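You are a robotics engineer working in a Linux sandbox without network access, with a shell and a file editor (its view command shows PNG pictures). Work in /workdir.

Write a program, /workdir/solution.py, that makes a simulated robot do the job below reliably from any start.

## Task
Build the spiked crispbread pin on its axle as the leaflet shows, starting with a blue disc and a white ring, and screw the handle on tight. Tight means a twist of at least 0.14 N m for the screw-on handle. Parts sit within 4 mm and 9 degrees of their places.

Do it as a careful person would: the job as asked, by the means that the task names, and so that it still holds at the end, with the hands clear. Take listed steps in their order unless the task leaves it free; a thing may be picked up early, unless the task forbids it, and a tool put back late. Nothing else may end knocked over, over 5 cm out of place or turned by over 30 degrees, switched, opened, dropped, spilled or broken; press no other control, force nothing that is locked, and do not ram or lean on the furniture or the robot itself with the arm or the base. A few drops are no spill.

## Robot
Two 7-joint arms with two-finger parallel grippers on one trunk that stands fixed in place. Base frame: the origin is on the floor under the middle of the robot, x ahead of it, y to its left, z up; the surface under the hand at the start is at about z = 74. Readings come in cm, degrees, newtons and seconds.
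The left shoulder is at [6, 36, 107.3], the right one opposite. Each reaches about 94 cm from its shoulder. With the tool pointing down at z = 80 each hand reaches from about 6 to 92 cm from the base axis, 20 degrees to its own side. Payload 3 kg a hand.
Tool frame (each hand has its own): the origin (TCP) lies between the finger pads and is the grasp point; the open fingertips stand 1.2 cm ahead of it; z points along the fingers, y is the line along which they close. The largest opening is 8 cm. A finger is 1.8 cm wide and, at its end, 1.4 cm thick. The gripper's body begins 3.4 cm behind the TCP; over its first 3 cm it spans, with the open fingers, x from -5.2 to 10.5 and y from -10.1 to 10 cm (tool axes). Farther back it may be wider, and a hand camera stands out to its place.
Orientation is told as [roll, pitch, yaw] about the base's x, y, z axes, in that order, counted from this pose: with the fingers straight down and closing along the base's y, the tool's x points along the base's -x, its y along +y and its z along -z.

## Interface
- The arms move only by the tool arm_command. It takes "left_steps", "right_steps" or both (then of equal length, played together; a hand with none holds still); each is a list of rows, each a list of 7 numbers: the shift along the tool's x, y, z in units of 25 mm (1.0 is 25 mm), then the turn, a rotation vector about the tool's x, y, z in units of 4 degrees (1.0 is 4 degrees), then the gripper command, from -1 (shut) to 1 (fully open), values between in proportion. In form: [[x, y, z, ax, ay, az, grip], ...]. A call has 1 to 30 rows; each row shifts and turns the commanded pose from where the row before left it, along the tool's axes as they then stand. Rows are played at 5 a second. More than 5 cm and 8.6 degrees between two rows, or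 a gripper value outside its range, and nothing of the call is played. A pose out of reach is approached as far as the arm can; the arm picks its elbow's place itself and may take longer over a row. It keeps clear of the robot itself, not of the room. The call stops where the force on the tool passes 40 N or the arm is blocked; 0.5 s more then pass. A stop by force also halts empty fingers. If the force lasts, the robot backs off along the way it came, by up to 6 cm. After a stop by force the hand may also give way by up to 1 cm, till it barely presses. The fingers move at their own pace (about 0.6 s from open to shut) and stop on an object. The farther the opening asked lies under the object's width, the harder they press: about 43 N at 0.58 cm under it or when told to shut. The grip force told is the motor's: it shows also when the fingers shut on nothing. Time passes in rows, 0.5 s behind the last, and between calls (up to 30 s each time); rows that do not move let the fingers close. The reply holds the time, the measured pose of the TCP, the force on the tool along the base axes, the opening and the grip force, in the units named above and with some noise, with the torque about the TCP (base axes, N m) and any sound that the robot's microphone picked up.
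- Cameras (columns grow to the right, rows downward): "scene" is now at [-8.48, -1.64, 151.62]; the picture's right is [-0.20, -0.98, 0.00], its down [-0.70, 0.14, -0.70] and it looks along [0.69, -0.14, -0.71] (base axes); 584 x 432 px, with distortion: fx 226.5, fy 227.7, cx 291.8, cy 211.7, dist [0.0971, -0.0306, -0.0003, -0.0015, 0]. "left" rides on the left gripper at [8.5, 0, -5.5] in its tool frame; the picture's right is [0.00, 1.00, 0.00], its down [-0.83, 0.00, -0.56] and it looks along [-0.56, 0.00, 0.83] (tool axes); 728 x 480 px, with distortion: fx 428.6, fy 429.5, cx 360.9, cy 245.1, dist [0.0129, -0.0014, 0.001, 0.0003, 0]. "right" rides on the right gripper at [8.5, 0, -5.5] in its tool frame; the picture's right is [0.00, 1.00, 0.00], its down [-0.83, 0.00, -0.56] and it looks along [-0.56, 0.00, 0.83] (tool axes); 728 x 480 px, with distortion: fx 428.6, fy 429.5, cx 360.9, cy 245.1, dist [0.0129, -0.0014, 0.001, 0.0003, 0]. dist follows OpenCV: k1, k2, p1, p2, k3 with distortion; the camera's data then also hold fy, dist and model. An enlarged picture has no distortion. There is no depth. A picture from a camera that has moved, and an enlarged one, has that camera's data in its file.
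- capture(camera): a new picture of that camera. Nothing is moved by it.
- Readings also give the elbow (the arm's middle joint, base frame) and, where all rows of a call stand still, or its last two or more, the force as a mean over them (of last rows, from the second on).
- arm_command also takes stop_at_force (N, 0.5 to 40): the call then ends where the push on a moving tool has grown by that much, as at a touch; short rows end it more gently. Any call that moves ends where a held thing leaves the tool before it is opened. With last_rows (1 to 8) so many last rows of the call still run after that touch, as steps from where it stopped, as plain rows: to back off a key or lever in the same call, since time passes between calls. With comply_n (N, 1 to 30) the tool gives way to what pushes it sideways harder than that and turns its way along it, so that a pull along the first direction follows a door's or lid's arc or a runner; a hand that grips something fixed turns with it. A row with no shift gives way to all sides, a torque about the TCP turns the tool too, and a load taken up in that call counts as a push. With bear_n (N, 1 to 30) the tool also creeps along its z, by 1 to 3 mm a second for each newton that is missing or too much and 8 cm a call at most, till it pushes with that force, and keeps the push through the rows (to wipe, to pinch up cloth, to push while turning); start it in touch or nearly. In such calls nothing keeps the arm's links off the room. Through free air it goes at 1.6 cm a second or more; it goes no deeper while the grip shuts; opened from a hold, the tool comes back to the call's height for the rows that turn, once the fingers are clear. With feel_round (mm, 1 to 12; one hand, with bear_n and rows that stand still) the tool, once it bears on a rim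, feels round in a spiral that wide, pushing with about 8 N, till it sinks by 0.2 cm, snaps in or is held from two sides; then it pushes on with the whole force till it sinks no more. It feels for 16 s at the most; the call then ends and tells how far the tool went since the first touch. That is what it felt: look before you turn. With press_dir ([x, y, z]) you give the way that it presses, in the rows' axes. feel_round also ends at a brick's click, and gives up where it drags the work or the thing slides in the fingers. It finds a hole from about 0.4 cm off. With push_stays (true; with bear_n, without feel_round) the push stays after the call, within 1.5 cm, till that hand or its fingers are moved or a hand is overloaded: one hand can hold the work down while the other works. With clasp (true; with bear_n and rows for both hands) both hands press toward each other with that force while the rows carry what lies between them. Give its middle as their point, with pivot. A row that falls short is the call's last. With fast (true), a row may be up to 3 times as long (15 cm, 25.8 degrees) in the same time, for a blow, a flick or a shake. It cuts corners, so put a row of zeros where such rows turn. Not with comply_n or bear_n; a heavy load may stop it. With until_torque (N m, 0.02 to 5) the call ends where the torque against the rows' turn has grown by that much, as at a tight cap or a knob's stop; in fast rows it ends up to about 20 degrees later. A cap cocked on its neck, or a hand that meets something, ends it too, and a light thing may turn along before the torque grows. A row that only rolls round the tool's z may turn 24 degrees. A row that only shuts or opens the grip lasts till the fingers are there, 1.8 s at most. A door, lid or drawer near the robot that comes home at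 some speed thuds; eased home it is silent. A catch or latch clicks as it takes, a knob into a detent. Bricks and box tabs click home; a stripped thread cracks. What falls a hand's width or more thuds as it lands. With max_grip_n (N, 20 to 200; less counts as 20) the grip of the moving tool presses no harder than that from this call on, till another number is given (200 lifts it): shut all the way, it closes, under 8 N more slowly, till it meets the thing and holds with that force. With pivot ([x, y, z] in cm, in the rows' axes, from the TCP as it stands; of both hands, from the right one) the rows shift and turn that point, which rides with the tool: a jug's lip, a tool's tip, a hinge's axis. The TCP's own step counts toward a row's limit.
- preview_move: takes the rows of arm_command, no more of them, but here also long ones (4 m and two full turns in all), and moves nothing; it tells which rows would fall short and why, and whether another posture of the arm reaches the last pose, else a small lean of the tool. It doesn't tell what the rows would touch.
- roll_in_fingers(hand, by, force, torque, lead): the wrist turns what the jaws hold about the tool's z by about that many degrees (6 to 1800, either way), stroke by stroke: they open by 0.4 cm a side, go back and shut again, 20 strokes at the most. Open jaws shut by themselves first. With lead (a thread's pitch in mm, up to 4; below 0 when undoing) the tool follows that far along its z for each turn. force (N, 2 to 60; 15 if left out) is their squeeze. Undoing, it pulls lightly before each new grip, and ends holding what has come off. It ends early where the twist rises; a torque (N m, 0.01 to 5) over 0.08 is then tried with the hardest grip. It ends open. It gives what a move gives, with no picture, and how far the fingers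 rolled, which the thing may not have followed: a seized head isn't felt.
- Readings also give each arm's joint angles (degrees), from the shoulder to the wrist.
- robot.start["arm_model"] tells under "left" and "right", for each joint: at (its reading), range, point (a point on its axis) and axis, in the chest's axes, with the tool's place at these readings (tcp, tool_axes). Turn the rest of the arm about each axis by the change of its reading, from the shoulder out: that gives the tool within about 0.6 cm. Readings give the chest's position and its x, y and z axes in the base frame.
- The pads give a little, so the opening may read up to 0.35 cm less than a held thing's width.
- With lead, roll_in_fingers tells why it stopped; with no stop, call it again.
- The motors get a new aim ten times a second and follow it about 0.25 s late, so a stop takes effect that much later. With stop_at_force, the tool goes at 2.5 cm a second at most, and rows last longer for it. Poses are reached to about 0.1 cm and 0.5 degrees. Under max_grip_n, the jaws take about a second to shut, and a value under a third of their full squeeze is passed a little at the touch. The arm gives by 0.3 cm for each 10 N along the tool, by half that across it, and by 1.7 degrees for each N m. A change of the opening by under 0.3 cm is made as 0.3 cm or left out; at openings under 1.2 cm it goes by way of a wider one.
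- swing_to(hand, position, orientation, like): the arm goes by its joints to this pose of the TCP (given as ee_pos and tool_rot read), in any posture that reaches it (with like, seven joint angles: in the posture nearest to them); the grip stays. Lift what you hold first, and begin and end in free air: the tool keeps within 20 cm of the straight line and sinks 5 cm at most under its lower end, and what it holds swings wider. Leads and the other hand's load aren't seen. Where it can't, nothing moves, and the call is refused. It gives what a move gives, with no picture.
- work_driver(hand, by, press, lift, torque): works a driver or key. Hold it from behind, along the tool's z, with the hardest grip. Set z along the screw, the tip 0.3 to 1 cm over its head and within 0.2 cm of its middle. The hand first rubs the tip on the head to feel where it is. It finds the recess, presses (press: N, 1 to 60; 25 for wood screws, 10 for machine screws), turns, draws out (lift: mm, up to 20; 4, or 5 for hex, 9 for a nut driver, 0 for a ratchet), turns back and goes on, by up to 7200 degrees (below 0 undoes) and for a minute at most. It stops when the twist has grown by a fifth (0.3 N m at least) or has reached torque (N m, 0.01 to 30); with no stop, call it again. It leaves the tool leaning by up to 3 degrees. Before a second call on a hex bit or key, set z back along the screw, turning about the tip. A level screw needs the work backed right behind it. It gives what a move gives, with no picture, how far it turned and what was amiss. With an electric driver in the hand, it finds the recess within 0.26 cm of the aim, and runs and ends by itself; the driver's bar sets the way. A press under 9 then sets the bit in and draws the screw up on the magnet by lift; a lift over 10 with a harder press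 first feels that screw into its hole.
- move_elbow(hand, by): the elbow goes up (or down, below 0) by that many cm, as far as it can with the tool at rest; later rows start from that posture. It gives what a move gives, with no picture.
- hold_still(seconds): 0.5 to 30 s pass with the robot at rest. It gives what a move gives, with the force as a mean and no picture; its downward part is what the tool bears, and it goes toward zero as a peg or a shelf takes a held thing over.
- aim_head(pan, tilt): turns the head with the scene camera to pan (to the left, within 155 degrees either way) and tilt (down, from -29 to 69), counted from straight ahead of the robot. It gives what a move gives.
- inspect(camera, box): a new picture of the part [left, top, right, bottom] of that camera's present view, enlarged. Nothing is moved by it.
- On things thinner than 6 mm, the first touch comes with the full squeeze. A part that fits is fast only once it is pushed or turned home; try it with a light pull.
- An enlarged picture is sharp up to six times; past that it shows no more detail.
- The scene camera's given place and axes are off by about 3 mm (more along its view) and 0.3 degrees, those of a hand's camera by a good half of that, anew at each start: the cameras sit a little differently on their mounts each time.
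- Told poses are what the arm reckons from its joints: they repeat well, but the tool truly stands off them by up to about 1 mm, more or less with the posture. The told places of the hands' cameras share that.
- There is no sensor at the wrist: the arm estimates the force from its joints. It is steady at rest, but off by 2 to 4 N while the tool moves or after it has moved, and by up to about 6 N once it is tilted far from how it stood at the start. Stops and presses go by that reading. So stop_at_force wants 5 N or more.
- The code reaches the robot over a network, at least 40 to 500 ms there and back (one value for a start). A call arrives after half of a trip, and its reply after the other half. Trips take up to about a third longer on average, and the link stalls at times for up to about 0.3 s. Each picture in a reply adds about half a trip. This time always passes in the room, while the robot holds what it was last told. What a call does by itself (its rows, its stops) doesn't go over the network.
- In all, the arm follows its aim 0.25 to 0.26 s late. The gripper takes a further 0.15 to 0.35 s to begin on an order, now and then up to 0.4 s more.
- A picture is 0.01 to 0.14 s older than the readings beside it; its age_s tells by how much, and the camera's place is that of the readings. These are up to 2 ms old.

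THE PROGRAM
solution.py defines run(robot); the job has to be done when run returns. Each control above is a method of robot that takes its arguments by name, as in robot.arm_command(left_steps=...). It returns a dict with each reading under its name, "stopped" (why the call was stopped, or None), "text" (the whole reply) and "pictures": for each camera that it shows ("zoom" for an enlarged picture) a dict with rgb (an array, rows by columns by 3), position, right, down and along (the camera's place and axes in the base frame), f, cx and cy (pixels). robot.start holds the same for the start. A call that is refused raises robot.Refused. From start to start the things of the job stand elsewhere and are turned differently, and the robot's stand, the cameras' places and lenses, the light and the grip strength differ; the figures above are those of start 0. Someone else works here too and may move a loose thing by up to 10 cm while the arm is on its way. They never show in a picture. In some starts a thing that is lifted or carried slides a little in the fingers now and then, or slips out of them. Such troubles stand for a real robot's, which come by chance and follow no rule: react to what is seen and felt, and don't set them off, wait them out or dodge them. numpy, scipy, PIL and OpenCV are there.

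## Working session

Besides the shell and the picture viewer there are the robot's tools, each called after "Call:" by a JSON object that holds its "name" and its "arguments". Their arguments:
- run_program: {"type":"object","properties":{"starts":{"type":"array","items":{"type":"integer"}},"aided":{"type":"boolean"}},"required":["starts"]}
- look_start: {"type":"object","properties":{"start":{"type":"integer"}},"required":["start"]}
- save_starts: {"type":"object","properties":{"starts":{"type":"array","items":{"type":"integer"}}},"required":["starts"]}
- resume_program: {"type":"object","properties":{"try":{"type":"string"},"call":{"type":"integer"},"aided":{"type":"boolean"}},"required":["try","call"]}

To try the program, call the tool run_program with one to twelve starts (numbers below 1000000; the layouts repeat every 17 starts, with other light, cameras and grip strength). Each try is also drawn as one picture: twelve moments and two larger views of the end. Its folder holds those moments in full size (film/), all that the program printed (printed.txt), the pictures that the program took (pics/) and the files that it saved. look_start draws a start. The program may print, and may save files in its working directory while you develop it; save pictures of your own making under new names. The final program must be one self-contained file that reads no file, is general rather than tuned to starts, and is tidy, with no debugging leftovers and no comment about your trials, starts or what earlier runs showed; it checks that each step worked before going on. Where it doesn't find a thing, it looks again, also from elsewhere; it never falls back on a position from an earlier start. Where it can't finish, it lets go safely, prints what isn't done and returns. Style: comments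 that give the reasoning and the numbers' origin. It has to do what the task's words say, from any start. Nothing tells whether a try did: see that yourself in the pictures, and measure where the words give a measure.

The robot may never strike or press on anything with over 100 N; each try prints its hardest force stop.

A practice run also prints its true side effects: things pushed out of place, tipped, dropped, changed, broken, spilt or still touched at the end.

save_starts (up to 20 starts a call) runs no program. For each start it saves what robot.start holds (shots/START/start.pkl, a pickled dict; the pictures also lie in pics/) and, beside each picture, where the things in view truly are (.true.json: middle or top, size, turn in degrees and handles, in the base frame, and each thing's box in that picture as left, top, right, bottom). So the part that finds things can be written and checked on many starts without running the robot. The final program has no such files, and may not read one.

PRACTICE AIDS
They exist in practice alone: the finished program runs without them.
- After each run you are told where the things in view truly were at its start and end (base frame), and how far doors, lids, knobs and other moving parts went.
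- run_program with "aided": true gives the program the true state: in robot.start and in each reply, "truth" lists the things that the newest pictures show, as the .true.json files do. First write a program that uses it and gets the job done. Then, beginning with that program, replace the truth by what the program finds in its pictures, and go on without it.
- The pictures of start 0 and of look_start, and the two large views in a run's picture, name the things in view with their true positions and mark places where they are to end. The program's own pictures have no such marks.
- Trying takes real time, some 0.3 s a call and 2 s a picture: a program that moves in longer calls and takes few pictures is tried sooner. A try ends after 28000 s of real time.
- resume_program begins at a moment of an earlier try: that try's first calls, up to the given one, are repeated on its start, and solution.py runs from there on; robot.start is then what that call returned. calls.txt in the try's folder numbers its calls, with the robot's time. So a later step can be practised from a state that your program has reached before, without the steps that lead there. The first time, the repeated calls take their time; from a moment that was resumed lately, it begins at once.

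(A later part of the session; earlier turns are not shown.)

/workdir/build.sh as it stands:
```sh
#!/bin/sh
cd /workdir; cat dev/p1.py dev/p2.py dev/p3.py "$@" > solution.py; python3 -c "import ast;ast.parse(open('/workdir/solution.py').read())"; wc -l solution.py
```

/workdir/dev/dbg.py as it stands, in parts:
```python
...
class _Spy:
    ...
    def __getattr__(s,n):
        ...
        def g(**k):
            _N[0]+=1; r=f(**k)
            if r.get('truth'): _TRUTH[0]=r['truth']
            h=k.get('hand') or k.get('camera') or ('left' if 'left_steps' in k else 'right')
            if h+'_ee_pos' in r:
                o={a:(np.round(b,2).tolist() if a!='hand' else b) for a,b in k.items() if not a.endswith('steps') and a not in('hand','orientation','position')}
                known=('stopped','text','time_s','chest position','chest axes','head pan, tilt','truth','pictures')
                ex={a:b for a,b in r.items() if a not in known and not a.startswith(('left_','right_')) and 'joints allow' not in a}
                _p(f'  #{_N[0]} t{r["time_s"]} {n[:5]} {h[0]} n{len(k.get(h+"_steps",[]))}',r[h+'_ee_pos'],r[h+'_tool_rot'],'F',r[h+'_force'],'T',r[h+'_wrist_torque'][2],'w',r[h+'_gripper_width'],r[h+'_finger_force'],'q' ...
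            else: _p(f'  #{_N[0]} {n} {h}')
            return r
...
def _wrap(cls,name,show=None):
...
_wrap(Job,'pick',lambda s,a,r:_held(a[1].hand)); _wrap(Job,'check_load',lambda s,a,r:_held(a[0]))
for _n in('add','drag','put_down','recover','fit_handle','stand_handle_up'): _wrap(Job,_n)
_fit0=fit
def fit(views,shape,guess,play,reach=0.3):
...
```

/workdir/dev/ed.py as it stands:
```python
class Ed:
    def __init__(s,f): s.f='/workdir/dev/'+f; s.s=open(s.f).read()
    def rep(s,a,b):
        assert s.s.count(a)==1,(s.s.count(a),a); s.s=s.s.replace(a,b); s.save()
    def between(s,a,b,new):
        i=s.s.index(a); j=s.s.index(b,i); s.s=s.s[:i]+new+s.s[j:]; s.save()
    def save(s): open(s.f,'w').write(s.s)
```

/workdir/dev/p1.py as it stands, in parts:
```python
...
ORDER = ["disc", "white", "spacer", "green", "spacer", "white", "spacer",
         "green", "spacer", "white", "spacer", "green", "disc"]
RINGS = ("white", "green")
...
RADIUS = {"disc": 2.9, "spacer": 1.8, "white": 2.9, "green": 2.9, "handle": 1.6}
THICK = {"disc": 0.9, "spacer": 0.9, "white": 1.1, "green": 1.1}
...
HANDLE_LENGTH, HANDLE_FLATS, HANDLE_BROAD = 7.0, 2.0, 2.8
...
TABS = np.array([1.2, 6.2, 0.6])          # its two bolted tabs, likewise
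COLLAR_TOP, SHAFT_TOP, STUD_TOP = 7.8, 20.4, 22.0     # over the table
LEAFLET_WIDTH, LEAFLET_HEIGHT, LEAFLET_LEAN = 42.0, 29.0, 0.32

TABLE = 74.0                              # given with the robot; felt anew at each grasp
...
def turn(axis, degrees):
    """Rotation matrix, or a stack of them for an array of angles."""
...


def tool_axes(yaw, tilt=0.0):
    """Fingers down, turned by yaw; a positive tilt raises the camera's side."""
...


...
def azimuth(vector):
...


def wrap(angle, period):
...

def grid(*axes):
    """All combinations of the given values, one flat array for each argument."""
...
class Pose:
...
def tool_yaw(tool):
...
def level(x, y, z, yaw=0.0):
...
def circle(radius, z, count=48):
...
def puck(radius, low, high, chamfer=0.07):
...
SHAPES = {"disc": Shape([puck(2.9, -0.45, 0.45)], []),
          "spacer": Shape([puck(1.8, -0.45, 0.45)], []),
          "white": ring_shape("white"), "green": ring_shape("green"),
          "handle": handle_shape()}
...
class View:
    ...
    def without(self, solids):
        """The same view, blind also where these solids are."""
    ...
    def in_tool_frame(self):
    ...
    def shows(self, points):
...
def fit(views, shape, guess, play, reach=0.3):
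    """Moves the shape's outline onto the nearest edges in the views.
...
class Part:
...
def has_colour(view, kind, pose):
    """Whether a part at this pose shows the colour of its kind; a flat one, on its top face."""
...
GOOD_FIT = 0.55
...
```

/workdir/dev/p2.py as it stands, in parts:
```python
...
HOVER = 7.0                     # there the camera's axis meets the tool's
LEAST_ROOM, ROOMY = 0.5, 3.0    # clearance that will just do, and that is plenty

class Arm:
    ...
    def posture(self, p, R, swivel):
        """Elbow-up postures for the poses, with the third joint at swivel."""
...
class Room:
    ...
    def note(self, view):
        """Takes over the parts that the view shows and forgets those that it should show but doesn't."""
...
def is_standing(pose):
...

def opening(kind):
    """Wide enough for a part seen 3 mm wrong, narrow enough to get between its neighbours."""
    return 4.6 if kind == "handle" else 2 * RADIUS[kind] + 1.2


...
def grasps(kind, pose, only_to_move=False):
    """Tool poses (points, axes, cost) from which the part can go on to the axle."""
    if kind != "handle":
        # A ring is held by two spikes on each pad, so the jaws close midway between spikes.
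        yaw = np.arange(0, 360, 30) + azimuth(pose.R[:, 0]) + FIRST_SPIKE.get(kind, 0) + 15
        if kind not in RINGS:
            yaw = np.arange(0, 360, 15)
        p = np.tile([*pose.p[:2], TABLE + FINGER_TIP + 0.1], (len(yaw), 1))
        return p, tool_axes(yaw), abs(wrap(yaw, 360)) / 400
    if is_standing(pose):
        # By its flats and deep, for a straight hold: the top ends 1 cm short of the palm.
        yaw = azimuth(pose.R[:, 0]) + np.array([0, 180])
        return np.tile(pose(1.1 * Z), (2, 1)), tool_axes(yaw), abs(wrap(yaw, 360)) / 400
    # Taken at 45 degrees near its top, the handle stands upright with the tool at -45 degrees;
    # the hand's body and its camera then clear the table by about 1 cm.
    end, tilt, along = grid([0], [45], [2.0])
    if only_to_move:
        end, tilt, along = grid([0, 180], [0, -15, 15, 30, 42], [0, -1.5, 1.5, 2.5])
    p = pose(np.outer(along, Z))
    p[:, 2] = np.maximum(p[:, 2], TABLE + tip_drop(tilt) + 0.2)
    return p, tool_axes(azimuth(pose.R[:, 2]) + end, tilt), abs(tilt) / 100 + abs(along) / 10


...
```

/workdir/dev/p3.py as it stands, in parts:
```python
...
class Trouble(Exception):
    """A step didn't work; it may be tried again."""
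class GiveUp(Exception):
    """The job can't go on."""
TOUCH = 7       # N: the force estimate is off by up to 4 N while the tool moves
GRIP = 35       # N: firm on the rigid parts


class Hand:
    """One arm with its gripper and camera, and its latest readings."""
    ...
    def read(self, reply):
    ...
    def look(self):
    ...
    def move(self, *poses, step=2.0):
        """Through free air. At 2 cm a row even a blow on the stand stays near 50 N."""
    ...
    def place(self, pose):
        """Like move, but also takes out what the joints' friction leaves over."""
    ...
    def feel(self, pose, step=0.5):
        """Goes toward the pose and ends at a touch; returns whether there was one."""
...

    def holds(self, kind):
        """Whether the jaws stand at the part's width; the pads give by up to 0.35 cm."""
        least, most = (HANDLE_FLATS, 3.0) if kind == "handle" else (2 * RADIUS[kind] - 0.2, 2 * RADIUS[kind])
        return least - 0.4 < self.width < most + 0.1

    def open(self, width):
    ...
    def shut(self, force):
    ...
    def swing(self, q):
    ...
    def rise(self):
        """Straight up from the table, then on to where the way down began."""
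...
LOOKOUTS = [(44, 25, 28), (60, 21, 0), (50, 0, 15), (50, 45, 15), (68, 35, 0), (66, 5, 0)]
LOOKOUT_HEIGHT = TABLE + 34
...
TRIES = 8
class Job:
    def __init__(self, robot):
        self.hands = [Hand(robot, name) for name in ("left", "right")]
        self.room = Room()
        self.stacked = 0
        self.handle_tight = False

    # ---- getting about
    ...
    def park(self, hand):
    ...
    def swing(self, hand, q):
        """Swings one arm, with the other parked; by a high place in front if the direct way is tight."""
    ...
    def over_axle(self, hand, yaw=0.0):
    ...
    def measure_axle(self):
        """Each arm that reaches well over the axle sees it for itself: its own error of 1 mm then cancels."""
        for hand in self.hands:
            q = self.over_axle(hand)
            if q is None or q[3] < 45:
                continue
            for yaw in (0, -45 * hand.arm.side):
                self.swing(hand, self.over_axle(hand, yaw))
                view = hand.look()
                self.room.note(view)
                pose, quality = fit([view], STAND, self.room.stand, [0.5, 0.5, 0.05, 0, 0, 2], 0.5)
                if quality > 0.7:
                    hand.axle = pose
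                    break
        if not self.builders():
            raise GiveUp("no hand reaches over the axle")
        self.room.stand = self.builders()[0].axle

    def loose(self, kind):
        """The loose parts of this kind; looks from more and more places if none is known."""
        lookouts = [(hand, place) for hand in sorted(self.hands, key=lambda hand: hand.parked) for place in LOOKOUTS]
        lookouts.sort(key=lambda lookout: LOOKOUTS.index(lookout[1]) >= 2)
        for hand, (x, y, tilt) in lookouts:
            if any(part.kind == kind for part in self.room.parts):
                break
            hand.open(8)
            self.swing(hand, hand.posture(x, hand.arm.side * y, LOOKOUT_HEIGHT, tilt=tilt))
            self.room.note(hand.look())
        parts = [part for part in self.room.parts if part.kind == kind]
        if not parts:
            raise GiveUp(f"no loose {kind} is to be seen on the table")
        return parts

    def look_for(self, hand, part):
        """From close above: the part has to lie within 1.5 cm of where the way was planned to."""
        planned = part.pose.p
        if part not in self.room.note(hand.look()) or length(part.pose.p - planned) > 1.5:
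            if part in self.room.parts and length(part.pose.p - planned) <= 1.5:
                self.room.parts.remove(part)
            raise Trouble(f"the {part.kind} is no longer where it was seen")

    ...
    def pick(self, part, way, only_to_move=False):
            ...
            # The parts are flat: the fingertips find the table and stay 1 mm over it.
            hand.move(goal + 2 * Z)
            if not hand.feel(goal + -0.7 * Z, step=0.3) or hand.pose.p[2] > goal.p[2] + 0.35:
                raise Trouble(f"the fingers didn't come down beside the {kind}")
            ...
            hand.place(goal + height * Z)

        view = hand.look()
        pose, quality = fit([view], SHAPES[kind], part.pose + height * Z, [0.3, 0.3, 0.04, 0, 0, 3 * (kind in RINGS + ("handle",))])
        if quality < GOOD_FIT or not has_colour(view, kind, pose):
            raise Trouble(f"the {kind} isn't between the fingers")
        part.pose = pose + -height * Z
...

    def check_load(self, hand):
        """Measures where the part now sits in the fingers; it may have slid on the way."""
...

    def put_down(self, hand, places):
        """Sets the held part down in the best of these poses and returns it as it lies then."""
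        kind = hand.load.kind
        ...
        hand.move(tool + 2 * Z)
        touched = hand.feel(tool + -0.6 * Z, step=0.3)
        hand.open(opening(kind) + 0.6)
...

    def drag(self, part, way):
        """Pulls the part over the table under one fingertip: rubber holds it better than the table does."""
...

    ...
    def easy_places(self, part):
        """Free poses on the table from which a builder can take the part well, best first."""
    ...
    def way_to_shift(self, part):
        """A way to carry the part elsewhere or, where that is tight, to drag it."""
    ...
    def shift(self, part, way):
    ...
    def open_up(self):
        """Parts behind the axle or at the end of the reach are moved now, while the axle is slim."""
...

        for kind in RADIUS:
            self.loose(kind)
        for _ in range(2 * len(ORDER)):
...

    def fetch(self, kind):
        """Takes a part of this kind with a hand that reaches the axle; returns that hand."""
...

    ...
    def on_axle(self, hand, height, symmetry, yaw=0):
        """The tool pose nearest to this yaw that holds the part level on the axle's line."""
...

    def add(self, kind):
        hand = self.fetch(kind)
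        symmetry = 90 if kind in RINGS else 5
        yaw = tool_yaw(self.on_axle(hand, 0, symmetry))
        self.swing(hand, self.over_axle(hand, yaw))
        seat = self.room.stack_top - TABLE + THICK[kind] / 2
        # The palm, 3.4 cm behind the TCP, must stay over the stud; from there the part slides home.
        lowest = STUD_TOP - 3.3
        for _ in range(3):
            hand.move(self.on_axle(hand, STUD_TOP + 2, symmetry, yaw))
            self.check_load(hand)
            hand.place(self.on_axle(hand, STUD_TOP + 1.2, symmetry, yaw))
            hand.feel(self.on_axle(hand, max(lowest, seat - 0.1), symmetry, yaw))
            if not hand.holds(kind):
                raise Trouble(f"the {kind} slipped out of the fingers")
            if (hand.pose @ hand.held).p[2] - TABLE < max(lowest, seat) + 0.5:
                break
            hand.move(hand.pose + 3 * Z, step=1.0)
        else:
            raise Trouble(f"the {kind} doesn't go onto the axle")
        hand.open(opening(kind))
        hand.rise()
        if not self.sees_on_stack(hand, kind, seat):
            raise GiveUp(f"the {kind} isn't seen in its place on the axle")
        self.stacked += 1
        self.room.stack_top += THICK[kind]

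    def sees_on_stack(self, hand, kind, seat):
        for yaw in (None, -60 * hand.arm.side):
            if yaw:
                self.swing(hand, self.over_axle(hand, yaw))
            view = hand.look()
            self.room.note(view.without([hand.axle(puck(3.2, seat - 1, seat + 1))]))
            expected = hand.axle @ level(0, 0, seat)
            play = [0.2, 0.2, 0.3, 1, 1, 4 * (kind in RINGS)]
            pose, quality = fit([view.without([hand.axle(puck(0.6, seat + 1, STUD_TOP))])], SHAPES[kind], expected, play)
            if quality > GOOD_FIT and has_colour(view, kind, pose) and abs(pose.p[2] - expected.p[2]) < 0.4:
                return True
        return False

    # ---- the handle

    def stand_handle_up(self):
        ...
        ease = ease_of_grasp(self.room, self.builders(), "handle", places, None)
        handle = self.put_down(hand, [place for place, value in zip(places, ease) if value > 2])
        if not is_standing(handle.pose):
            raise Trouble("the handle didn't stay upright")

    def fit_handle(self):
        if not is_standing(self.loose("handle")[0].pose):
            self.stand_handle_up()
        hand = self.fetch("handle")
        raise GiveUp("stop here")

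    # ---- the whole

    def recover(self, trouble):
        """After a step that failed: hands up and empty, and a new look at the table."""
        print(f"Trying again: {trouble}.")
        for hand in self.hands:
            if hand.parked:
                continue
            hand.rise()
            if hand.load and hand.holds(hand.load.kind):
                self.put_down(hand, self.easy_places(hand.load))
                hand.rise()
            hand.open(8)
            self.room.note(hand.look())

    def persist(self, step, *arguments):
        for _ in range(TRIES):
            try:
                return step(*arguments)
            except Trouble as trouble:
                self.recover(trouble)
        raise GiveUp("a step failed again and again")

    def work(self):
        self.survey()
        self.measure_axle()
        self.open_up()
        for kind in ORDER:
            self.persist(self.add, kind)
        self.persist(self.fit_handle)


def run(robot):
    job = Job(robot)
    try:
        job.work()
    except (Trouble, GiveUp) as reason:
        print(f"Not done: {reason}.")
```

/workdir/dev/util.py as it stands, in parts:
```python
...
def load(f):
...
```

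View /workdir/pics/m1.png

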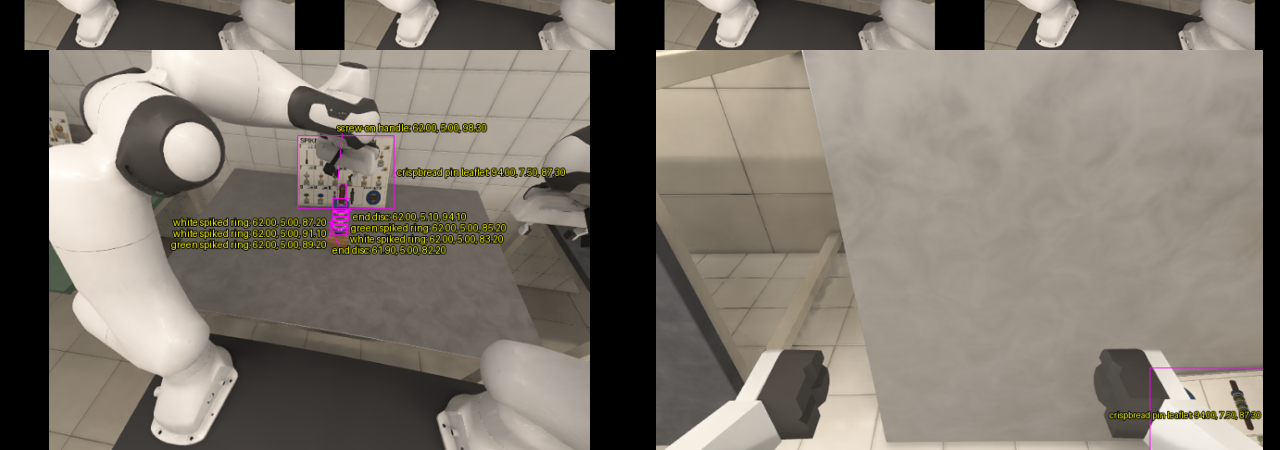

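```bash
cd /workdir; python3 - <<'E'
import sys; sys.path.insert(0,'dev')
from ed import Ed
e=Ed('p1.py')
e.rep('''COLLAR_TOP, SHAFT_TOP, STUD_TOP = 7.8, 20.4, 22.0     # over the table
''','''COLLAR_TOP, SHAFT_TOP, STUD_TOP = 7.75, 20.4, 22.0    # over the table
HANDLE_SINKS, HANDLE_TURNS = 0.6, 6       # it slips onto the stud so far, then follows the M6 thread
HANDLE_SEAT = STUD_TOP - HANDLE_SINKS - 0.1 * HANDLE_TURNS
''')
e=Ed('p3.py')
e.rep('''GRIP = 35       # N: firm on the rigid parts
''','''GRIP = 35       # N: firm on the rigid parts
SCREW_GRIP = 20     # N: the handle's flats then prise the jaws open at about 0.5 N m, which spares the thread
TIGHT = 0.25    # N m: the 0.14 asked for, plus three times the error of a measured twist
''')
e.rep('''    def holds(self, kind):''','''    def torque(self):
        """About the vertical, against a clockwise turn. One reading scatters by 0.05 N m."""
        replies = [self.read(self.robot.hold_still(seconds=0.5)) for _ in range(5)]
        return np.mean([reply[f"{self.name}_wrist_torque"][2] for reply in replies])

    def roll(self, degrees, **options):
        """Turns clockwise at up to 30 degrees a second, so that a stop comes only 8 degrees late."""
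        count = int(np.ceil(degrees / 6))
        return self.play([[0, 0, 0, 0, 0, degrees / count / 4, self.grip]] * count, **options)

    def holds(self, kind):''')
e.rep('''        self.handle_tight = False
''','''        self.handle_on = False
        self.twist = 0.0
''')
e.between('    def loose(self, kind):','    def look_for(','''    def loose(self, kind):
        """The loose parts of this kind; looks from more and more places while some are missing."""
        def known():
            return [part for part in self.room.parts if part.kind == kind]

        needed = (ORDER[self.stacked:] + ["handle"]).count(kind)
        hands = sorted(self.hands, key=lambda hand: hand.parked)
        for places in (LOOKOUTS[:2], LOOKOUTS[2:]):
            for hand, (x, y, tilt) in itertools.product(hands, places):
                if len(known()) < needed:
                    hand.open(8)
                    self.swing(hand, hand.posture(x, hand.arm.side * y, LOOKOUT_HEIGHT, tilt=tilt))
                    self.room.note(hand.look())
        if needed and not known():
            raise GiveUp(f"no loose {kind} is to be seen on the table")
        return known()

''')
e.rep('''        pose, quality = fit([view], SHAPES[kind], part.pose + height * Z, [0.3, 0.3, 0.04, 0, 0, 3 * (kind in RINGS + ("handle",))])
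        if quality < GOOD_FIT or not has_colour(view, kind, pose):
''','''        pose, quality = fit([view], SHAPES[kind], part.pose + height * Z, [0.3, 0.3, 0.04, 0, 0, 3 * has_spin(kind)])
        if quality < GOOD_FIT:
''')
e.rep('''        view = hand.look()
        pose, quality = fit([view], SHAPES[kind], part.pose + height * Z,''','''        # Someone may have moved the part meanwhile, so it is measured once more between the fingers.
        view = hand.look()
        pose, quality = fit([view], SHAPES[kind], part.pose + height * Z,''')
e.between('    def check_load(','    def put_down(','''    def check_load(self, hand, play_along=0.3):
        """Measures where the part now sits in the fingers; it may have slid on the way."""
        kind, held = hand.load.kind, hand.held
        if not hand.holds(kind):
            raise Trouble(f"the {kind} slipped out of the fingers")
        view = hand.look().in_tool_frame()
        play = [0.3, 0.1, play_along, 2, 4, 4 * has_spin(kind)]
        best, quality = fit([view], SHAPES[kind], held, play)
        if quality < 0.8:
            for x, z, tilt in zip(*grid([-0.5, 0, 0.5], [0, 1.5 * play_along], [-12, 0, 12])):
                guess = Pose(held.p + [x, 0, z], turn(Y, tilt) @ held.R)
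                other, other_quality = fit([view], SHAPES[kind], guess, np.multiply(play, 2), 0.5)
                if other_quality > quality + 0.05:
                    best, quality = other, other_quality
        if quality > GOOD_FIT:
            hand.held = best

''')
e.rep('''        """Sets the held part down in the best of these poses and returns it as it lies then."""''','''        """Sets the held part down in the best of these poses."""''')
e.between('        touched = hand.feel(tool + -0.6 * Z','    def drag(','''        if not hand.feel(tool + -1.0 * Z, step=0.3):
            raise Trouble(f"the {kind} didn't meet the table")
        hand.open(opening(kind) + 0.6)
        hand.move(hand.pose + HOVER * Z)
        self.room.parts.append(Part(kind, place, np.inf))
        self.room.note(hand.look())

''')
e.between('        for kind in RADIUS:\n            self.loose(kind)','    def fetch(','''        failures = 0
        for _ in ORDER:
            parts = [part for kind in RADIUS for part in self.loose(kind)]
            best = None
            for part in filter(awkward, sorted(parts, key=lambda part: part.pose.p[0])):
                way = self.way_to_shift(part)
                if way and (not best or way.merit > best[1].merit):
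                    best = part, way
                if best and best[1].merit > 0.5:
                    break
            if not best or failures > 2:
                return
            try:
                self.shift(*best)
            except Trouble as trouble:
                print(f"Trying again: {trouble}.")
                failures += 1
                self.recover()

''')
e.between('    def add(self, kind):','    def sees_on_stack(','''    def add(self, kind):
        self.open_up()
        hand = self.fetch(kind)
        symmetry = 90 if kind in RINGS else 5
        yaw = tool_yaw(self.on_axle(hand, 0, symmetry))
        seat = self.room.stack_top - TABLE + THICK[kind] / 2
        slipped = False
        try:
            self.swing(hand, self.over_axle(hand, yaw))
            self.thread(hand, kind, seat, lambda height: self.on_axle(hand, height, symmetry, yaw))
        except Trouble:
            if hand.holds(kind):
                raise
            slipped = True      # it may have fallen right onto the axle
        hand.open(opening(kind))
        hand.rise()
        if not self.sees_on_stack(hand, kind, seat):
            if slipped:
                raise Trouble(f"the {kind} slipped out of the fingers")
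            raise GiveUp(f"the {kind} isn't seen in its place on the axle")
        self.stacked += 1
        self.room.stack_top += THICK[kind]

    def thread(self, hand, kind, seat, tool_for):
        """Lowers the held part over the stud and onto the square shaft."""
        # The palm, 3.4 cm behind the TCP, must stay over the stud; from there the part slides home.
        lowest = max(STUD_TOP - 3.3, seat - 0.1)
        for _ in range(3):
            hand.move(tool_for(STUD_TOP + 2))
            self.check_load(hand)
            hand.place(tool_for(STUD_TOP + 1.2))
            hand.feel(tool_for(lowest))
            if hand.holds(kind) and (hand.pose @ hand.held).p[2] - TABLE < lowest + 0.5:
                return
            hand.move(hand.pose + 3 * Z, step=1.0)
        raise Trouble(f"the {kind} doesn't go onto the axle")

''')
e.between('    def sees_on_stack(','    # ---- the handle','''    def sees_on_stack(self, hand, kind, height):
        """Whether the part is seen on the axle at this height, from here or from other sides."""
        expected = hand.axle @ level(0, 0, height)
        cover = [] if kind == "handle" else [hand.axle(puck(0.6, height + 1, STUD_TOP))]
        for yaw in (None, -60 * hand.arm.side, 0, -150 * hand.arm.side):
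            if yaw is not None:
                self.swing(hand, self.over_axle(hand, yaw))
            view = hand.look()
            self.room.note(view.without([hand.axle(puck(3.2, height - 4, height + 4))]))
            guess = expected @ level(0, 0, 0, self.handle_yaw) if kind == "handle" else expected
            pose, quality = fit([view.without(cover)], SHAPES[kind], guess, [0.1, 0.1, 0.3, 1, 1, 4 * has_spin(kind)])
            if quality > GOOD_FIT and has_colour(view, kind, pose) and abs(pose.p[2] - expected.p[2]) < 0.4:
                return True
        return False

''')
e.between('        handle = self.put_down(hand, [place','def run(robot)','''        self.put_down(hand, [place for place, value in zip(places, ease) if value > 2])

    def stroke_start(self, hand):
        """The yaw from which a clockwise half turn lies in the middle of the last joint's range."""
        heading = azimuth(hand.axle.p - hand.arm.shoulder)
        return heading + hand.arm.side * hand.arm.limits[6].mean() + 90

    def set_on_stud(self, hand):
        """Lowers the upright handle until the stud is in its hole."""
        def tool_for(gap):
            return self.on_axle(hand, on_tip + gap, 1, self.stroke_start(hand))

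        # Seen along its length, the handle's height in the fingers is hard to tell from a
        # shift sideways. So the ferrule's flat, midway between hole and rim, first feels the stud.
        on_tip = STUD_TOP + HANDLE_LENGTH / 2
        aside = 1.1 * tool_for(0).R[:, 1]
        hand.move(tool_for(2.5) + aside)
        if not hand.feel(tool_for(-1) + aside, step=0.2) or not hand.holds("handle"):
            raise Trouble("the handle didn't meet the stud")
        hand.held.p[2] = hand.pose.p[2] - hand.axle.p[2] - on_tip
        hand.move(hand.pose + 1 * Z, step=1.0)
        self.check_load(hand, play_along=0.02)
        # The hole's chamfer takes up 2 mm; after a miss, try that much to each side.
        for miss in [0 * X, *circle(0.25, 0, 6)[:-1]]:
            hand.place(tool_for(0.4) + miss)
            hand.feel(tool_for(-1.2) + miss, step=0.15)
            if not hand.holds("handle"):
                raise Trouble("the handle slipped out of the fingers")
            if (hand.pose @ hand.held).p[2] - hand.axle.p[2] < on_tip - HANDLE_SINKS / 2:
                return
            hand.move(hand.pose + 0.8 * Z, step=1.0)
        raise Trouble("the handle's hole doesn't find the stud")

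    def mount_handle(self):
        if not is_standing(self.loose("handle")[0].pose):
            self.stand_handle_up()
        hand = self.fetch("handle")
        if abs(hand.held.R[2, 2]) < 0.9:
            raise Trouble("the handle didn't stay upright")
        self.swing(hand, self.over_axle(hand, self.stroke_start(hand)))
        self.set_on_stud(hand)
        self.handle_on = True
        return hand

    def screw_handle(self, hand):
        """Half turns by the flats. The jaws open wide in between, as the handle is broader than thick."""
        first = self.stroke_start(hand)
        grip_at = hand.axle(Z * (STUD_TOP - HANDLE_SINKS + HANDLE_LENGTH / 2 + HANDLE_DEPTH))
        hand.open(opening("handle"))
        idle = hand.torque()
        for _ in range(2 * HANDLE_TURNS + 8):
            hand.place(Pose(grip_at, tool_axes(first)))
            hand.shut(SCREW_GRIP)
            if not hand.holds("handle"):
                raise GiveUp("the handle has left the stud")
            if self.half_turn(hand, first - 180, idle):
                return
            hand.open(opening("handle"))
            hand.move(*(Pose(grip_at, tool_axes(yaw)) for yaw in (first - 90, first)))
        raise GiveUp("the handle turns and turns without getting tight")

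    def half_turn(self, hand, last, idle):
        """Turns on to this yaw, pushing lightly so that the thread takes. Ends open if the handle got tight."""
        for _ in range(10):
            to_go = wrap(tool_yaw(hand.pose) - last - 90, 360) + 90
            if to_go < 1 or not hand.roll(min(to_go, 180), bear_n=5, until_torque=TIGHT):
                break
            # The stop takes the strain off, and noise alone can cause one: strain it again and measure.
            hand.roll(2)
            strained = hand.torque()
            if strained - idle > TIGHT:
                hand.open(opening("handle"))
                self.twist, self.handle_yaw = strained - hand.torque(), tool_yaw(hand.pose)
                if self.twist > TIGHT:
                    return True
                hand.shut(SCREW_GRIP)
        return False

    # ---- the whole

    def recover(self):
        """After a step that failed: hands up and empty, and a new look at the table."""
        for hand in self.hands:
            if hand.parked:
                continue
            hand.rise()
            if hand.load and hand.holds(hand.load.kind):
                self.put_down(hand, self.easy_places(hand.load))
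                hand.rise()
            hand.open(8)
            if self.room.stand:
                self.room.note(hand.look())

    def persist(self, step, *arguments):
        for attempt in range(TRIES):
            try:
                if attempt:
                    self.recover()
                return step(*arguments)
            except Trouble as trouble:
                print(f"Trying again: {trouble}.")
        raise GiveUp("a step failed again and again")

    def work(self):
        self.persist(self.survey)
        self.persist(self.measure_axle)
        for kind in ORDER:
            self.persist(self.add, kind)
        hand = self.persist(self.mount_handle)
        self.screw_handle(hand)
        hand.rise()
        if not self.sees_on_stack(hand, "handle", HANDLE_SEAT + HANDLE_LENGTH / 2):
            raise GiveUp("the handle is tight, but isn't seen right down on its seat")

    def withdraw(self):
        """Ends with both hands empty and clear of the work."""
        for hand in self.hands:
            if self.handle_on and not hand.parked:
                hand.open(opening("handle"))
        if any(hand.load for hand in self.hands):
            self.recover()
        for hand in self.hands:
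            self.park(hand)


''')
e.s=e.s[:e.s.index('def run(robot)')]+'''def run(robot):
    job = Job(robot)
    try:
        job.work()
        print(f"Done: {job.stacked} parts are on the axle and the handle took a twist of {job.twist:.2f} N m.")
    except (Trouble, GiveUp) as reason:
        missing = ORDER[job.stacked:] + ["handle"] * (not job.handle_on)
        print(f"Not done: {reason}. Still to go on the axle: {', '.join(missing) or 'nothing'}. "
              f"The handle is {'' if job.twist > TIGHT else 'not '}screwed tight.")
    try:
        job.persist(job.withdraw)
    except GiveUp:
        print("Not done: the hands could not be emptied and drawn back.")
'''
e.save()
e.rep('''        self.twist = 0.0
''','''        self.twist = self.handle_yaw = 0.0
''')
e=Ed('p2.py')
e.rep('''def opening(kind):''','''def has_spin(kind):
    """Whether its turn about its own axis shows."""
    return kind in RINGS + ("handle",)


def opening(kind):''')
e.rep('''        # By its flats and deep, for a straight hold: the top ends 1 cm short of the palm.
''','')
e.rep('pose(1.1 * Z)','pose(HANDLE_DEPTH * Z)')
e.rep('''LEAST_ROOM, ROOMY''','''HANDLE_DEPTH = 1.1              # TCP over an upright handle's middle: its top ends 1 cm short of the palm
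LEAST_ROOM, ROOMY''')
e=Ed('dbg.py')
e.rep("('add','drag','put_down','recover','fit_handle','stand_handle_up')","('add','drag','put_down','recover','mount_handle','set_on_stud','screw_handle','stand_handle_up','withdraw')")
e.rep("_fit0=fit","_wrap(Hand,'torque',lambda s,a,r:round(r,3))\n_fit0=fit")
e.rep("if h+'_ee_pos' in r:","if n=='hold_still': pass\n            elif h+'_ee_pos' in r:")
e.rep("and 'joints allow' not in a}","and 'joints allow' not in a and not a.startswith('stopped')}")
e.rep("r['stopped'] or '',ex or '')","(r['stopped'] or '')[:90],ex or '')")
E
./build.sh dev/dbg.py; python3 -m pyflakes solution.py 2>/dev/null | head
```

```text
1630 solution.py
```

Call:
{"name": "run_program", "arguments": {"starts": [0,16,4], "aided": true}}

```text
start 0: the program ran to its end; ended at 1126 s after 597 calls; force stops 0; side effects: none; picture: runs/013_start0/film.png
truly, at the start (base frame, cm): end disc middle [80.3, 8.5, 74.4], turned 1.0 degrees; white spiked ring middle [48.6, -25.9, 74.5], turned -150.0 degrees; ring spacer middle [71.8, 4.7, 74.4], turned -93.0 degrees; green spiked ring middle [88.7, -7.1, 74.5], turned 15.0 degrees; ring spacer middle [83.5, -19.4, 74.4], turned 19.0 degrees; white spiked ring middle [65.5, -22.1, 74.5], turned -18.0 degrees; ring spacer middle [77.6, -2.6, 74.4], turned -30.0 degrees; green spiked ring middle [64.5, 1.2, 74.5], turned -170.0 degrees; ring spacer middle [60.9, -12.4, 74.4], turned -169.0 degrees; white spiked ring middle [60.1, -33.3, 74.5], turned 111.0 degrees; ring spacer middle [64.4, 9.1, 74.4], turned -67.0 degrees; green spiked ring middle [55.6, -3.0, 74.5], turned 114.0 degrees; end disc middle [77.4, -44.3, 74.4], turned -124.0 degrees; screw-on handle middle [78.9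, -30.0, 75.5], turned -143.0 degrees; pin axle middle [72.0, -10.0, 85.4], turned -90.0 degrees
truly, at the end (base frame, cm): end disc middle [71.9, -10.1, 94.1], turned -17.0 degrees; white spiked ring middle [72.0, -10.0, 91.1], turned 178.0 degrees; ring spacer middle [72.0, -10.0, 88.2], turned -138.0 degrees; green spiked ring middle [72.0, -10.0, 89.2], turned -2.0 degrees; ring spacer middle [72.0, -10.0, 92.1], turned 59.0 degrees; white spiked ring middle [72.0, -10.0, 87.2], turned -3.0 degrees; ring spacer middle [71.9, -10.0, 84.2], turned -47.0 degrees; green spiked ring middle [72.0, -10.0, 93.1], turned 178.0 degrees; ring spacer middle [71.9, -10.0, 90.2], turned 158.0 degrees; white spiked ring middle [72.0, -10.0, 83.2], turned 88.0 degrees; ring spacer middle [72.0, -9.9, 86.2], turned -100.0 degrees; green spiked ring middle [72.0, -10.0, 85.2], turned 87.0 degrees; end disc middle [72.0, -10.1, 82.2], turned -128.0 degrees; screw-on handle middle [72.0, -10.0, 98.3], turned -26.0 degrees
Trying again: the handle is no longer where it was seen.
Trying again: there is no room to put the handle down.
Trying again: the right arm's swing failed: it found no way there; nothing moved.
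Done: 13 parts are on the axle and the handle took a twist of 0.39 N m.
calls 597 wall 1850s cpu 92s

start 16: the program ran to its end; ended at 1035 s after 503 calls; force stops 0; side effects: none; picture: runs/013_start16/film.png
truly, at the start (base frame, cm): end disc middle [67.8, 29.5, 74.4], turned 75.0 degrees; white spiked ring middle [68.5, 12.4, 74.5], turned -48.0 degrees; ring spacer middle [78.1, 19.8, 74.4], turned -103.0 degrees; green spiked ring middle [51.5, 17.8, 74.5], turned -173.0 degrees; ring spacer middle [83.7, 7.2, 74.4], turned -111.0 degrees; white spiked ring middle [63.9, -25.3, 74.5], turned 96.0 degrees; ring spacer middle [85.6, 33.0, 74.4], turned 30.0 degrees; green spiked ring middle [86.7, -1.0, 74.5], turned -173.0 degrees; ring spacer middle [77.1, -26.4, 74.4], turned -142.0 degrees; white spiked ring middle [53.1, 8.8, 74.5], turned -13.0 degrees; ring spacer middle [76.3, 36.7, 74.4], turned -9.0 degrees; green spiked ring middle [86.0, 20.8, 74.5], turned 51.0 degrees; end disc middle [59.0, -1.1, 74.4], turned -39.0 degrees; screw-on handle middle [82.0, -14.9, 75.5], turned -164.0 degrees; pin axle middle [72.0, 0.0, 85.4], turned -90.0 degrees
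truly, at the end (base frame, cm): end disc middle [72.1, 0.0, 94.1], turned 71.0 degrees; white spiked ring middle [72.0, 0.0, 91.1], turned -3.0 degrees; green spiked ring middle [72.0, 0.0, 85.2], turned 177.0 degrees; white spiked ring middle [72.0, 0.0, 83.2], turned 87.0 degrees; green spiked ring middle [72.0, 0.0, 89.2], turned 177.0 degrees; white spiked ring middle [72.0, 0.0, 87.2], turned -3.0 degrees; green spiked ring middle [72.0, 0.0, 93.1], turned -3.0 degrees; end disc middle [72.1, 0.0, 82.2], turned -38.0 degrees; screw-on handle middle [72.0, 0.0, 98.3], turned -166.0 degrees
Done: 13 parts are on the axle and the handle took a twist of 0.48 N m.
calls 503 wall 1774s cpu 118s

start 4: the program ran to its end; ended at 911 s after 463 calls; force stops 0; side effects: none; picture: runs/013_start4/film.png
truly, at the start (base frame, cm): end disc middle [82.7, 27.2, 74.4], turned 5.0 degrees; white spiked ring middle [68.6, -27.4, 74.5], turned 123.0 degrees; ring spacer middle [63.4, 18.1, 74.4], turned 132.0 degrees; green spiked ring middle [47.3, 24.0, 74.5], turned -107.0 degrees; ring spacer middle [77.1, -11.8, 74.4], turned -138.0 degrees; white spiked ring middle [69.2, -14.2, 74.5], turned 14.0 degrees; ring spacer middle [75.4, -3.4, 74.4], turned 94.0 degrees; green spiked ring middle [54.6, 0.5, 74.5], turned -140.0 degrees; ring spacer middle [53.7, -28.9, 74.4], turned 108.0 degrees; white spiked ring middle [63.1, -37.3, 74.5], turned 35.0 degrees; ring spacer middle [56.2, 35.7, 74.4], turned -114.0 degrees; green spiked ring middle [70.3, 7.8, 74.5], turned 88.0 degrees; end disc middle [88.4, -38.8, 74.4], turned 141.0 degrees; screw-on handle middle [80.6, -25.9, 75.5], turned -123.0 degrees; pin axle middle [67.0, -5.0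, 85.4], turned -90.0 degrees
truly, at the end (base frame, cm): end disc middle [67.0, -5.0, 94.1], turned 3.0 degrees; white spiked ring middle [67.0, -5.0, 87.2], turned -179.0 degrees; green spiked ring middle [67.0, -5.0, 89.2], turned -91.0 degrees; white spiked ring middle [67.0, -5.0, 91.1], turned -92.0 degrees; green spiked ring middle [67.0, -5.0, 85.2], turned 176.0 degrees; white spiked ring middle [67.0, -5.0, 83.2], turned 1.0 degrees; green spiked ring middle [67.0, -5.0, 93.1], turned 178.0 degrees; end disc middle [67.0, -5.0, 82.2], turned 139.0 degrees; screw-on handle middle [67.0, -5.0, 98.3], turned 9.0 degrees
Done: 13 parts are on the axle and the handle took a twist of 0.39 N m.
calls 463 wall 1464s cpu 98s
```

```bash
cd /workdir; cp solution.py dev/solution_013.py; cat > dev/summ.py <<'E'
import sys,re,numpy as np
for d in sys.argv[1:]:
    L=open(d+'/dbg.txt').read().split('\n'); print('==',d)
    Q={}; dz=[]; err=[]; Fm=(0,'')
    for i,l in enumerate(L):
        m=re.match(r'\s+fit\[(\w+)\].* moved \[(.*)\] q ([\d.]+)',l)
        if m:
            Q.setdefault(m[1],[]).append(float(m[3]))
            if m[1]=='sees_on_stack': dz.append(float(m[2].split()[2]))
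        m=re.match(r'< check_load \[(.*?)\] \[(.*?)\](?: TRUE \[(.*?)\])?',l)
        if m and m[3]: err.append(np.array(m[1].split(),float)-np.array(m[3].split(),float))
        m=re.search(r' F \[(.*?)\]',l)
        if m:
            f=np.linalg.norm(np.array(m[1].split(','),float))
            if f>Fm[0]: Fm=(round(f,1),l[:22])
        if '!!' in l or 'heard' in l and 'thud' not in l: print('  ',i,l[:150])
    print('  minq',{k:(min(v),len(v)) for k,v in Q.items()},'dz',dz and (min(dz),max(dz)),'held err',np.abs(err).max(0).round(2) if err else '','Fmax',Fm)
    print('  drags',sum(l.startswith('> drag') for l in L),'puts',sum(l.startswith('> put_down') for l in L),'strokes',sum('bear_n\': 5' in l for l in L),'torques',[l.split()[-1] for l in L if l.startswith('< torque')],'min room',min(float(x) for l in L for x in re.findall(r'room ([\d.]+)',l)))
E
python3 dev/summ.py runs/013_*; grep -n "^[<>] \(pick\|drag\|put_down\|recover\)" runs/013_start0/dbg.txt | cut -c1-170 | head -40
```

```text
== runs/013_start0
   62 < pick !! Trouble('the handle is no longer where it was seen')
   148 < put_down !! Trouble('there is no room to put the handle down')
   503 < add !! Trouble("the right arm's swing failed: it found no way there; nothing moved")
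  minq {'measure_axle': (0.96, 1), 'pick': (0.72, 21), 'check_load': (0.32, 39), 'sees_on_stack': (0.89, 14)} dz (-0.1, 0.18) held err [0.25 0.06 0.27] Fmax (np.float64(8.6), '  #76 t169.6 arm_c r n')
  drags 3 puts 8 strokes 19 torques ['-0.008', '0.184', '0.13', '-0.004', '0.076', '0.074', '0.138', '0.334', '-0.056'] min room 1.1
== runs/013_start16
  minq {'measure_axle': (0.97, 2), 'pick': (0.62, 16), 'check_load': (0.29, 34), 'sees_on_stack': (0.92, 14)} dz (-0.13, 0.11) held err [0.19 0.06 0.2 ] Fmax (np.float64(12.2), '  #21 t61.3 arm_c l n1')
  drags 6 puts 2 strokes 17 torques ['-0.062', '-0.006', '0.098', '0.1', '0.14', '0.54', '0.064'] min room 1.8
== runs/013_start4
  minq {'measure_axle': (0.95, 2), 'pick': (0.7, 16), 'check_load': (0.8, 16), 'sees_on_stack': (0.9, 14)} dz (-0.14, 0.19) held err [0.22 0.09 0.25] Fmax (np.float64(7.4), '  #31 t84.9 arm_c l n1')
  drags 4 puts 2 strokes 14 torques ['0.118', '0.272', '0.466', '0.074'] min room 2.3
18:> drag spacer@[77.65 -2.63 74.42] way(left [73.67 -0.64 76.73] [  -7.  -15. -105.] room 3.0 shift [-1.04  3.86  0.  ])
33:> pick spacer@[76.57  0.64 74.44] way(left [76.57  0.64 75.3 ] [  0.   0. -75.] room 2.2 shift None)
44:< pick [-0.    0.    0.87] [-0.1  0.1 74.8] TRUE [0.06 0.03 0.84] tilt 0
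45:> put_down  
57:> pick handle@[ 76.94 -34.    75.51] way(right [ 77.03 -35.5   75.56] [ 0.   0.  93.5] room 3.0 shift None)
63:< pick !! Trouble('the handle is no longer where it was seen')
64:> recover
68:> pick disc@[80.31  8.53 74.45] way(left [80.31  8.53 75.3 ] [0. 0. 0.] room 3.0 shift None)
80:< pick [-0.03  0.    0.87] [0.1 0.3 0. ] TRUE [ 0.   -0.05  0.87] tilt 0
81:> put_down  
93:> drag spacer@[ 83.54 -19.62  74.41] way(right [ 78.09 -22.85  76.72] [  7. -15. 120.] room 3.0 shift [-6.06 -3.5   0.  ])
112:> pick spacer@[ 81.29 -20.04  74.43] way(right [ 81.29 -20.04  75.3 ] [0. 0. 0.] room 1.9 shift None)
123:< pick [0.01 0.   0.9 ] [ 0.2 -0.1 -0.3] TRUE [-0.02 -0.02  0.91] tilt 0
124:> put_down  
136:> pick handle@[ 78.77 -30.26  75.31] way(right [ 78.77 -30.26  75.4 ] [ 0.   0.  31.2] room 3.0 shift None)
147:< pick [ 0.05  0.   -0.02] [169.2  89.6 -11.2] TRUE [0.01 0.01 0.03] tilt 92
148:> put_down  
149:< put_down !! Trouble('there is no room to put the handle down')
150:> recover
151:> put_down  
166:> drag green@[88.7  -7.14 74.54] way(right [ 89.74 -12.74  76.88] [   7.   42. -150.] room 1.1 shift [ -5.44 -20.28   0.  ])
177:> pick green@[ 84.42 -23.38  74.54] way(right [ 84.42 -23.38  75.3 ] [ 0.   0.  77.9] room 2.1 shift None)
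192:< pick [-0.08  0.    0.86] [ -0.   -0.1 -60.1] TRUE [-0.22  0.03  0.83] tilt 0
193:> put_down  
205:> pick disc@[ 77.46 -44.45  74.43] way(right [ 77.46 -44.45  75.3 ] [0. 0. 0.] room 3.0 shift None)
217:< pick [-0.07  0.    0.88] [0. 0. 0.] TRUE [-0.09 -0.03  0.9 ] tilt 0
232:> pick white@[ 60.14 -33.38  74.54] way(right [ 60.14 -33.38  75.3 ] [0.  0.  6.1] room 3.0 shift None)
243:< pick [-0.    0.    0.78] [ 0.2  0.1 15.2] TRUE [-0.08  0.    0.76] tilt 0
275:> pick spacer@[44.98  8.98 74.42] way(right [44.98  8.98 75.3 ] [0. 0. 0.] room 3.0 shift None)
288:< pick [0.07 0.   0.89] [-0.4  0.1 -0. ] TRUE [ 0.01 -0.03  0.9 ] tilt 0
302:> pick green@[55.67 -3.08 74.54] way(right [55.67 -3.08 75.3 ] [ 0.   0.  -5.8] room 3.0 shift None)
315:< pick [-0.06  0.    0.76] [ 0.  0. 30.] TRUE [-0.07 -0.01  0.83] tilt 0
329:> pick spacer@[64.47  9.13 74.41] way(right [64.47  9.13 75.3 ] [ 0.  0. 30.] room 3.0 shift None)
342:< pick [-0.02  0.    0.89] [ -0.2  -0.2 -30.1] TRUE [-0.09 -0.    0.9 ] tilt 0
357:> pick white@[ 65.5  -22.2   74.54] way(right [ 65.5 -22.2  75.3] [ 0.   0.  27.2] room 3.0 shift None)
369:< pick [0.05 0.   0.82] [ 0.3 -0.1 44.9] TRUE [ 0.06 -0.04  0.82] tilt 0
383:> pick spacer@[71.84  4.71 74.42] way(right [71.84  4.71 75.3 ] [ 0.  0. 45.] room 3.0 shift None)
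394:< pick [-0.02  0.    0.89] [  0.   -0.1 -45.1] TRUE [-0.09  0.03  0.93] tilt 0
408:> pick green@[53.94 11.88 74.54] way(right [53.94 11.88 75.3 ] [  0.    0.  -11.9] room 3.0 shift None)
419:< pick [-0.04  0.    0.77] [-0.2  0.1 29.7] TRUE [0.   0.01 0.82] tilt 0
```

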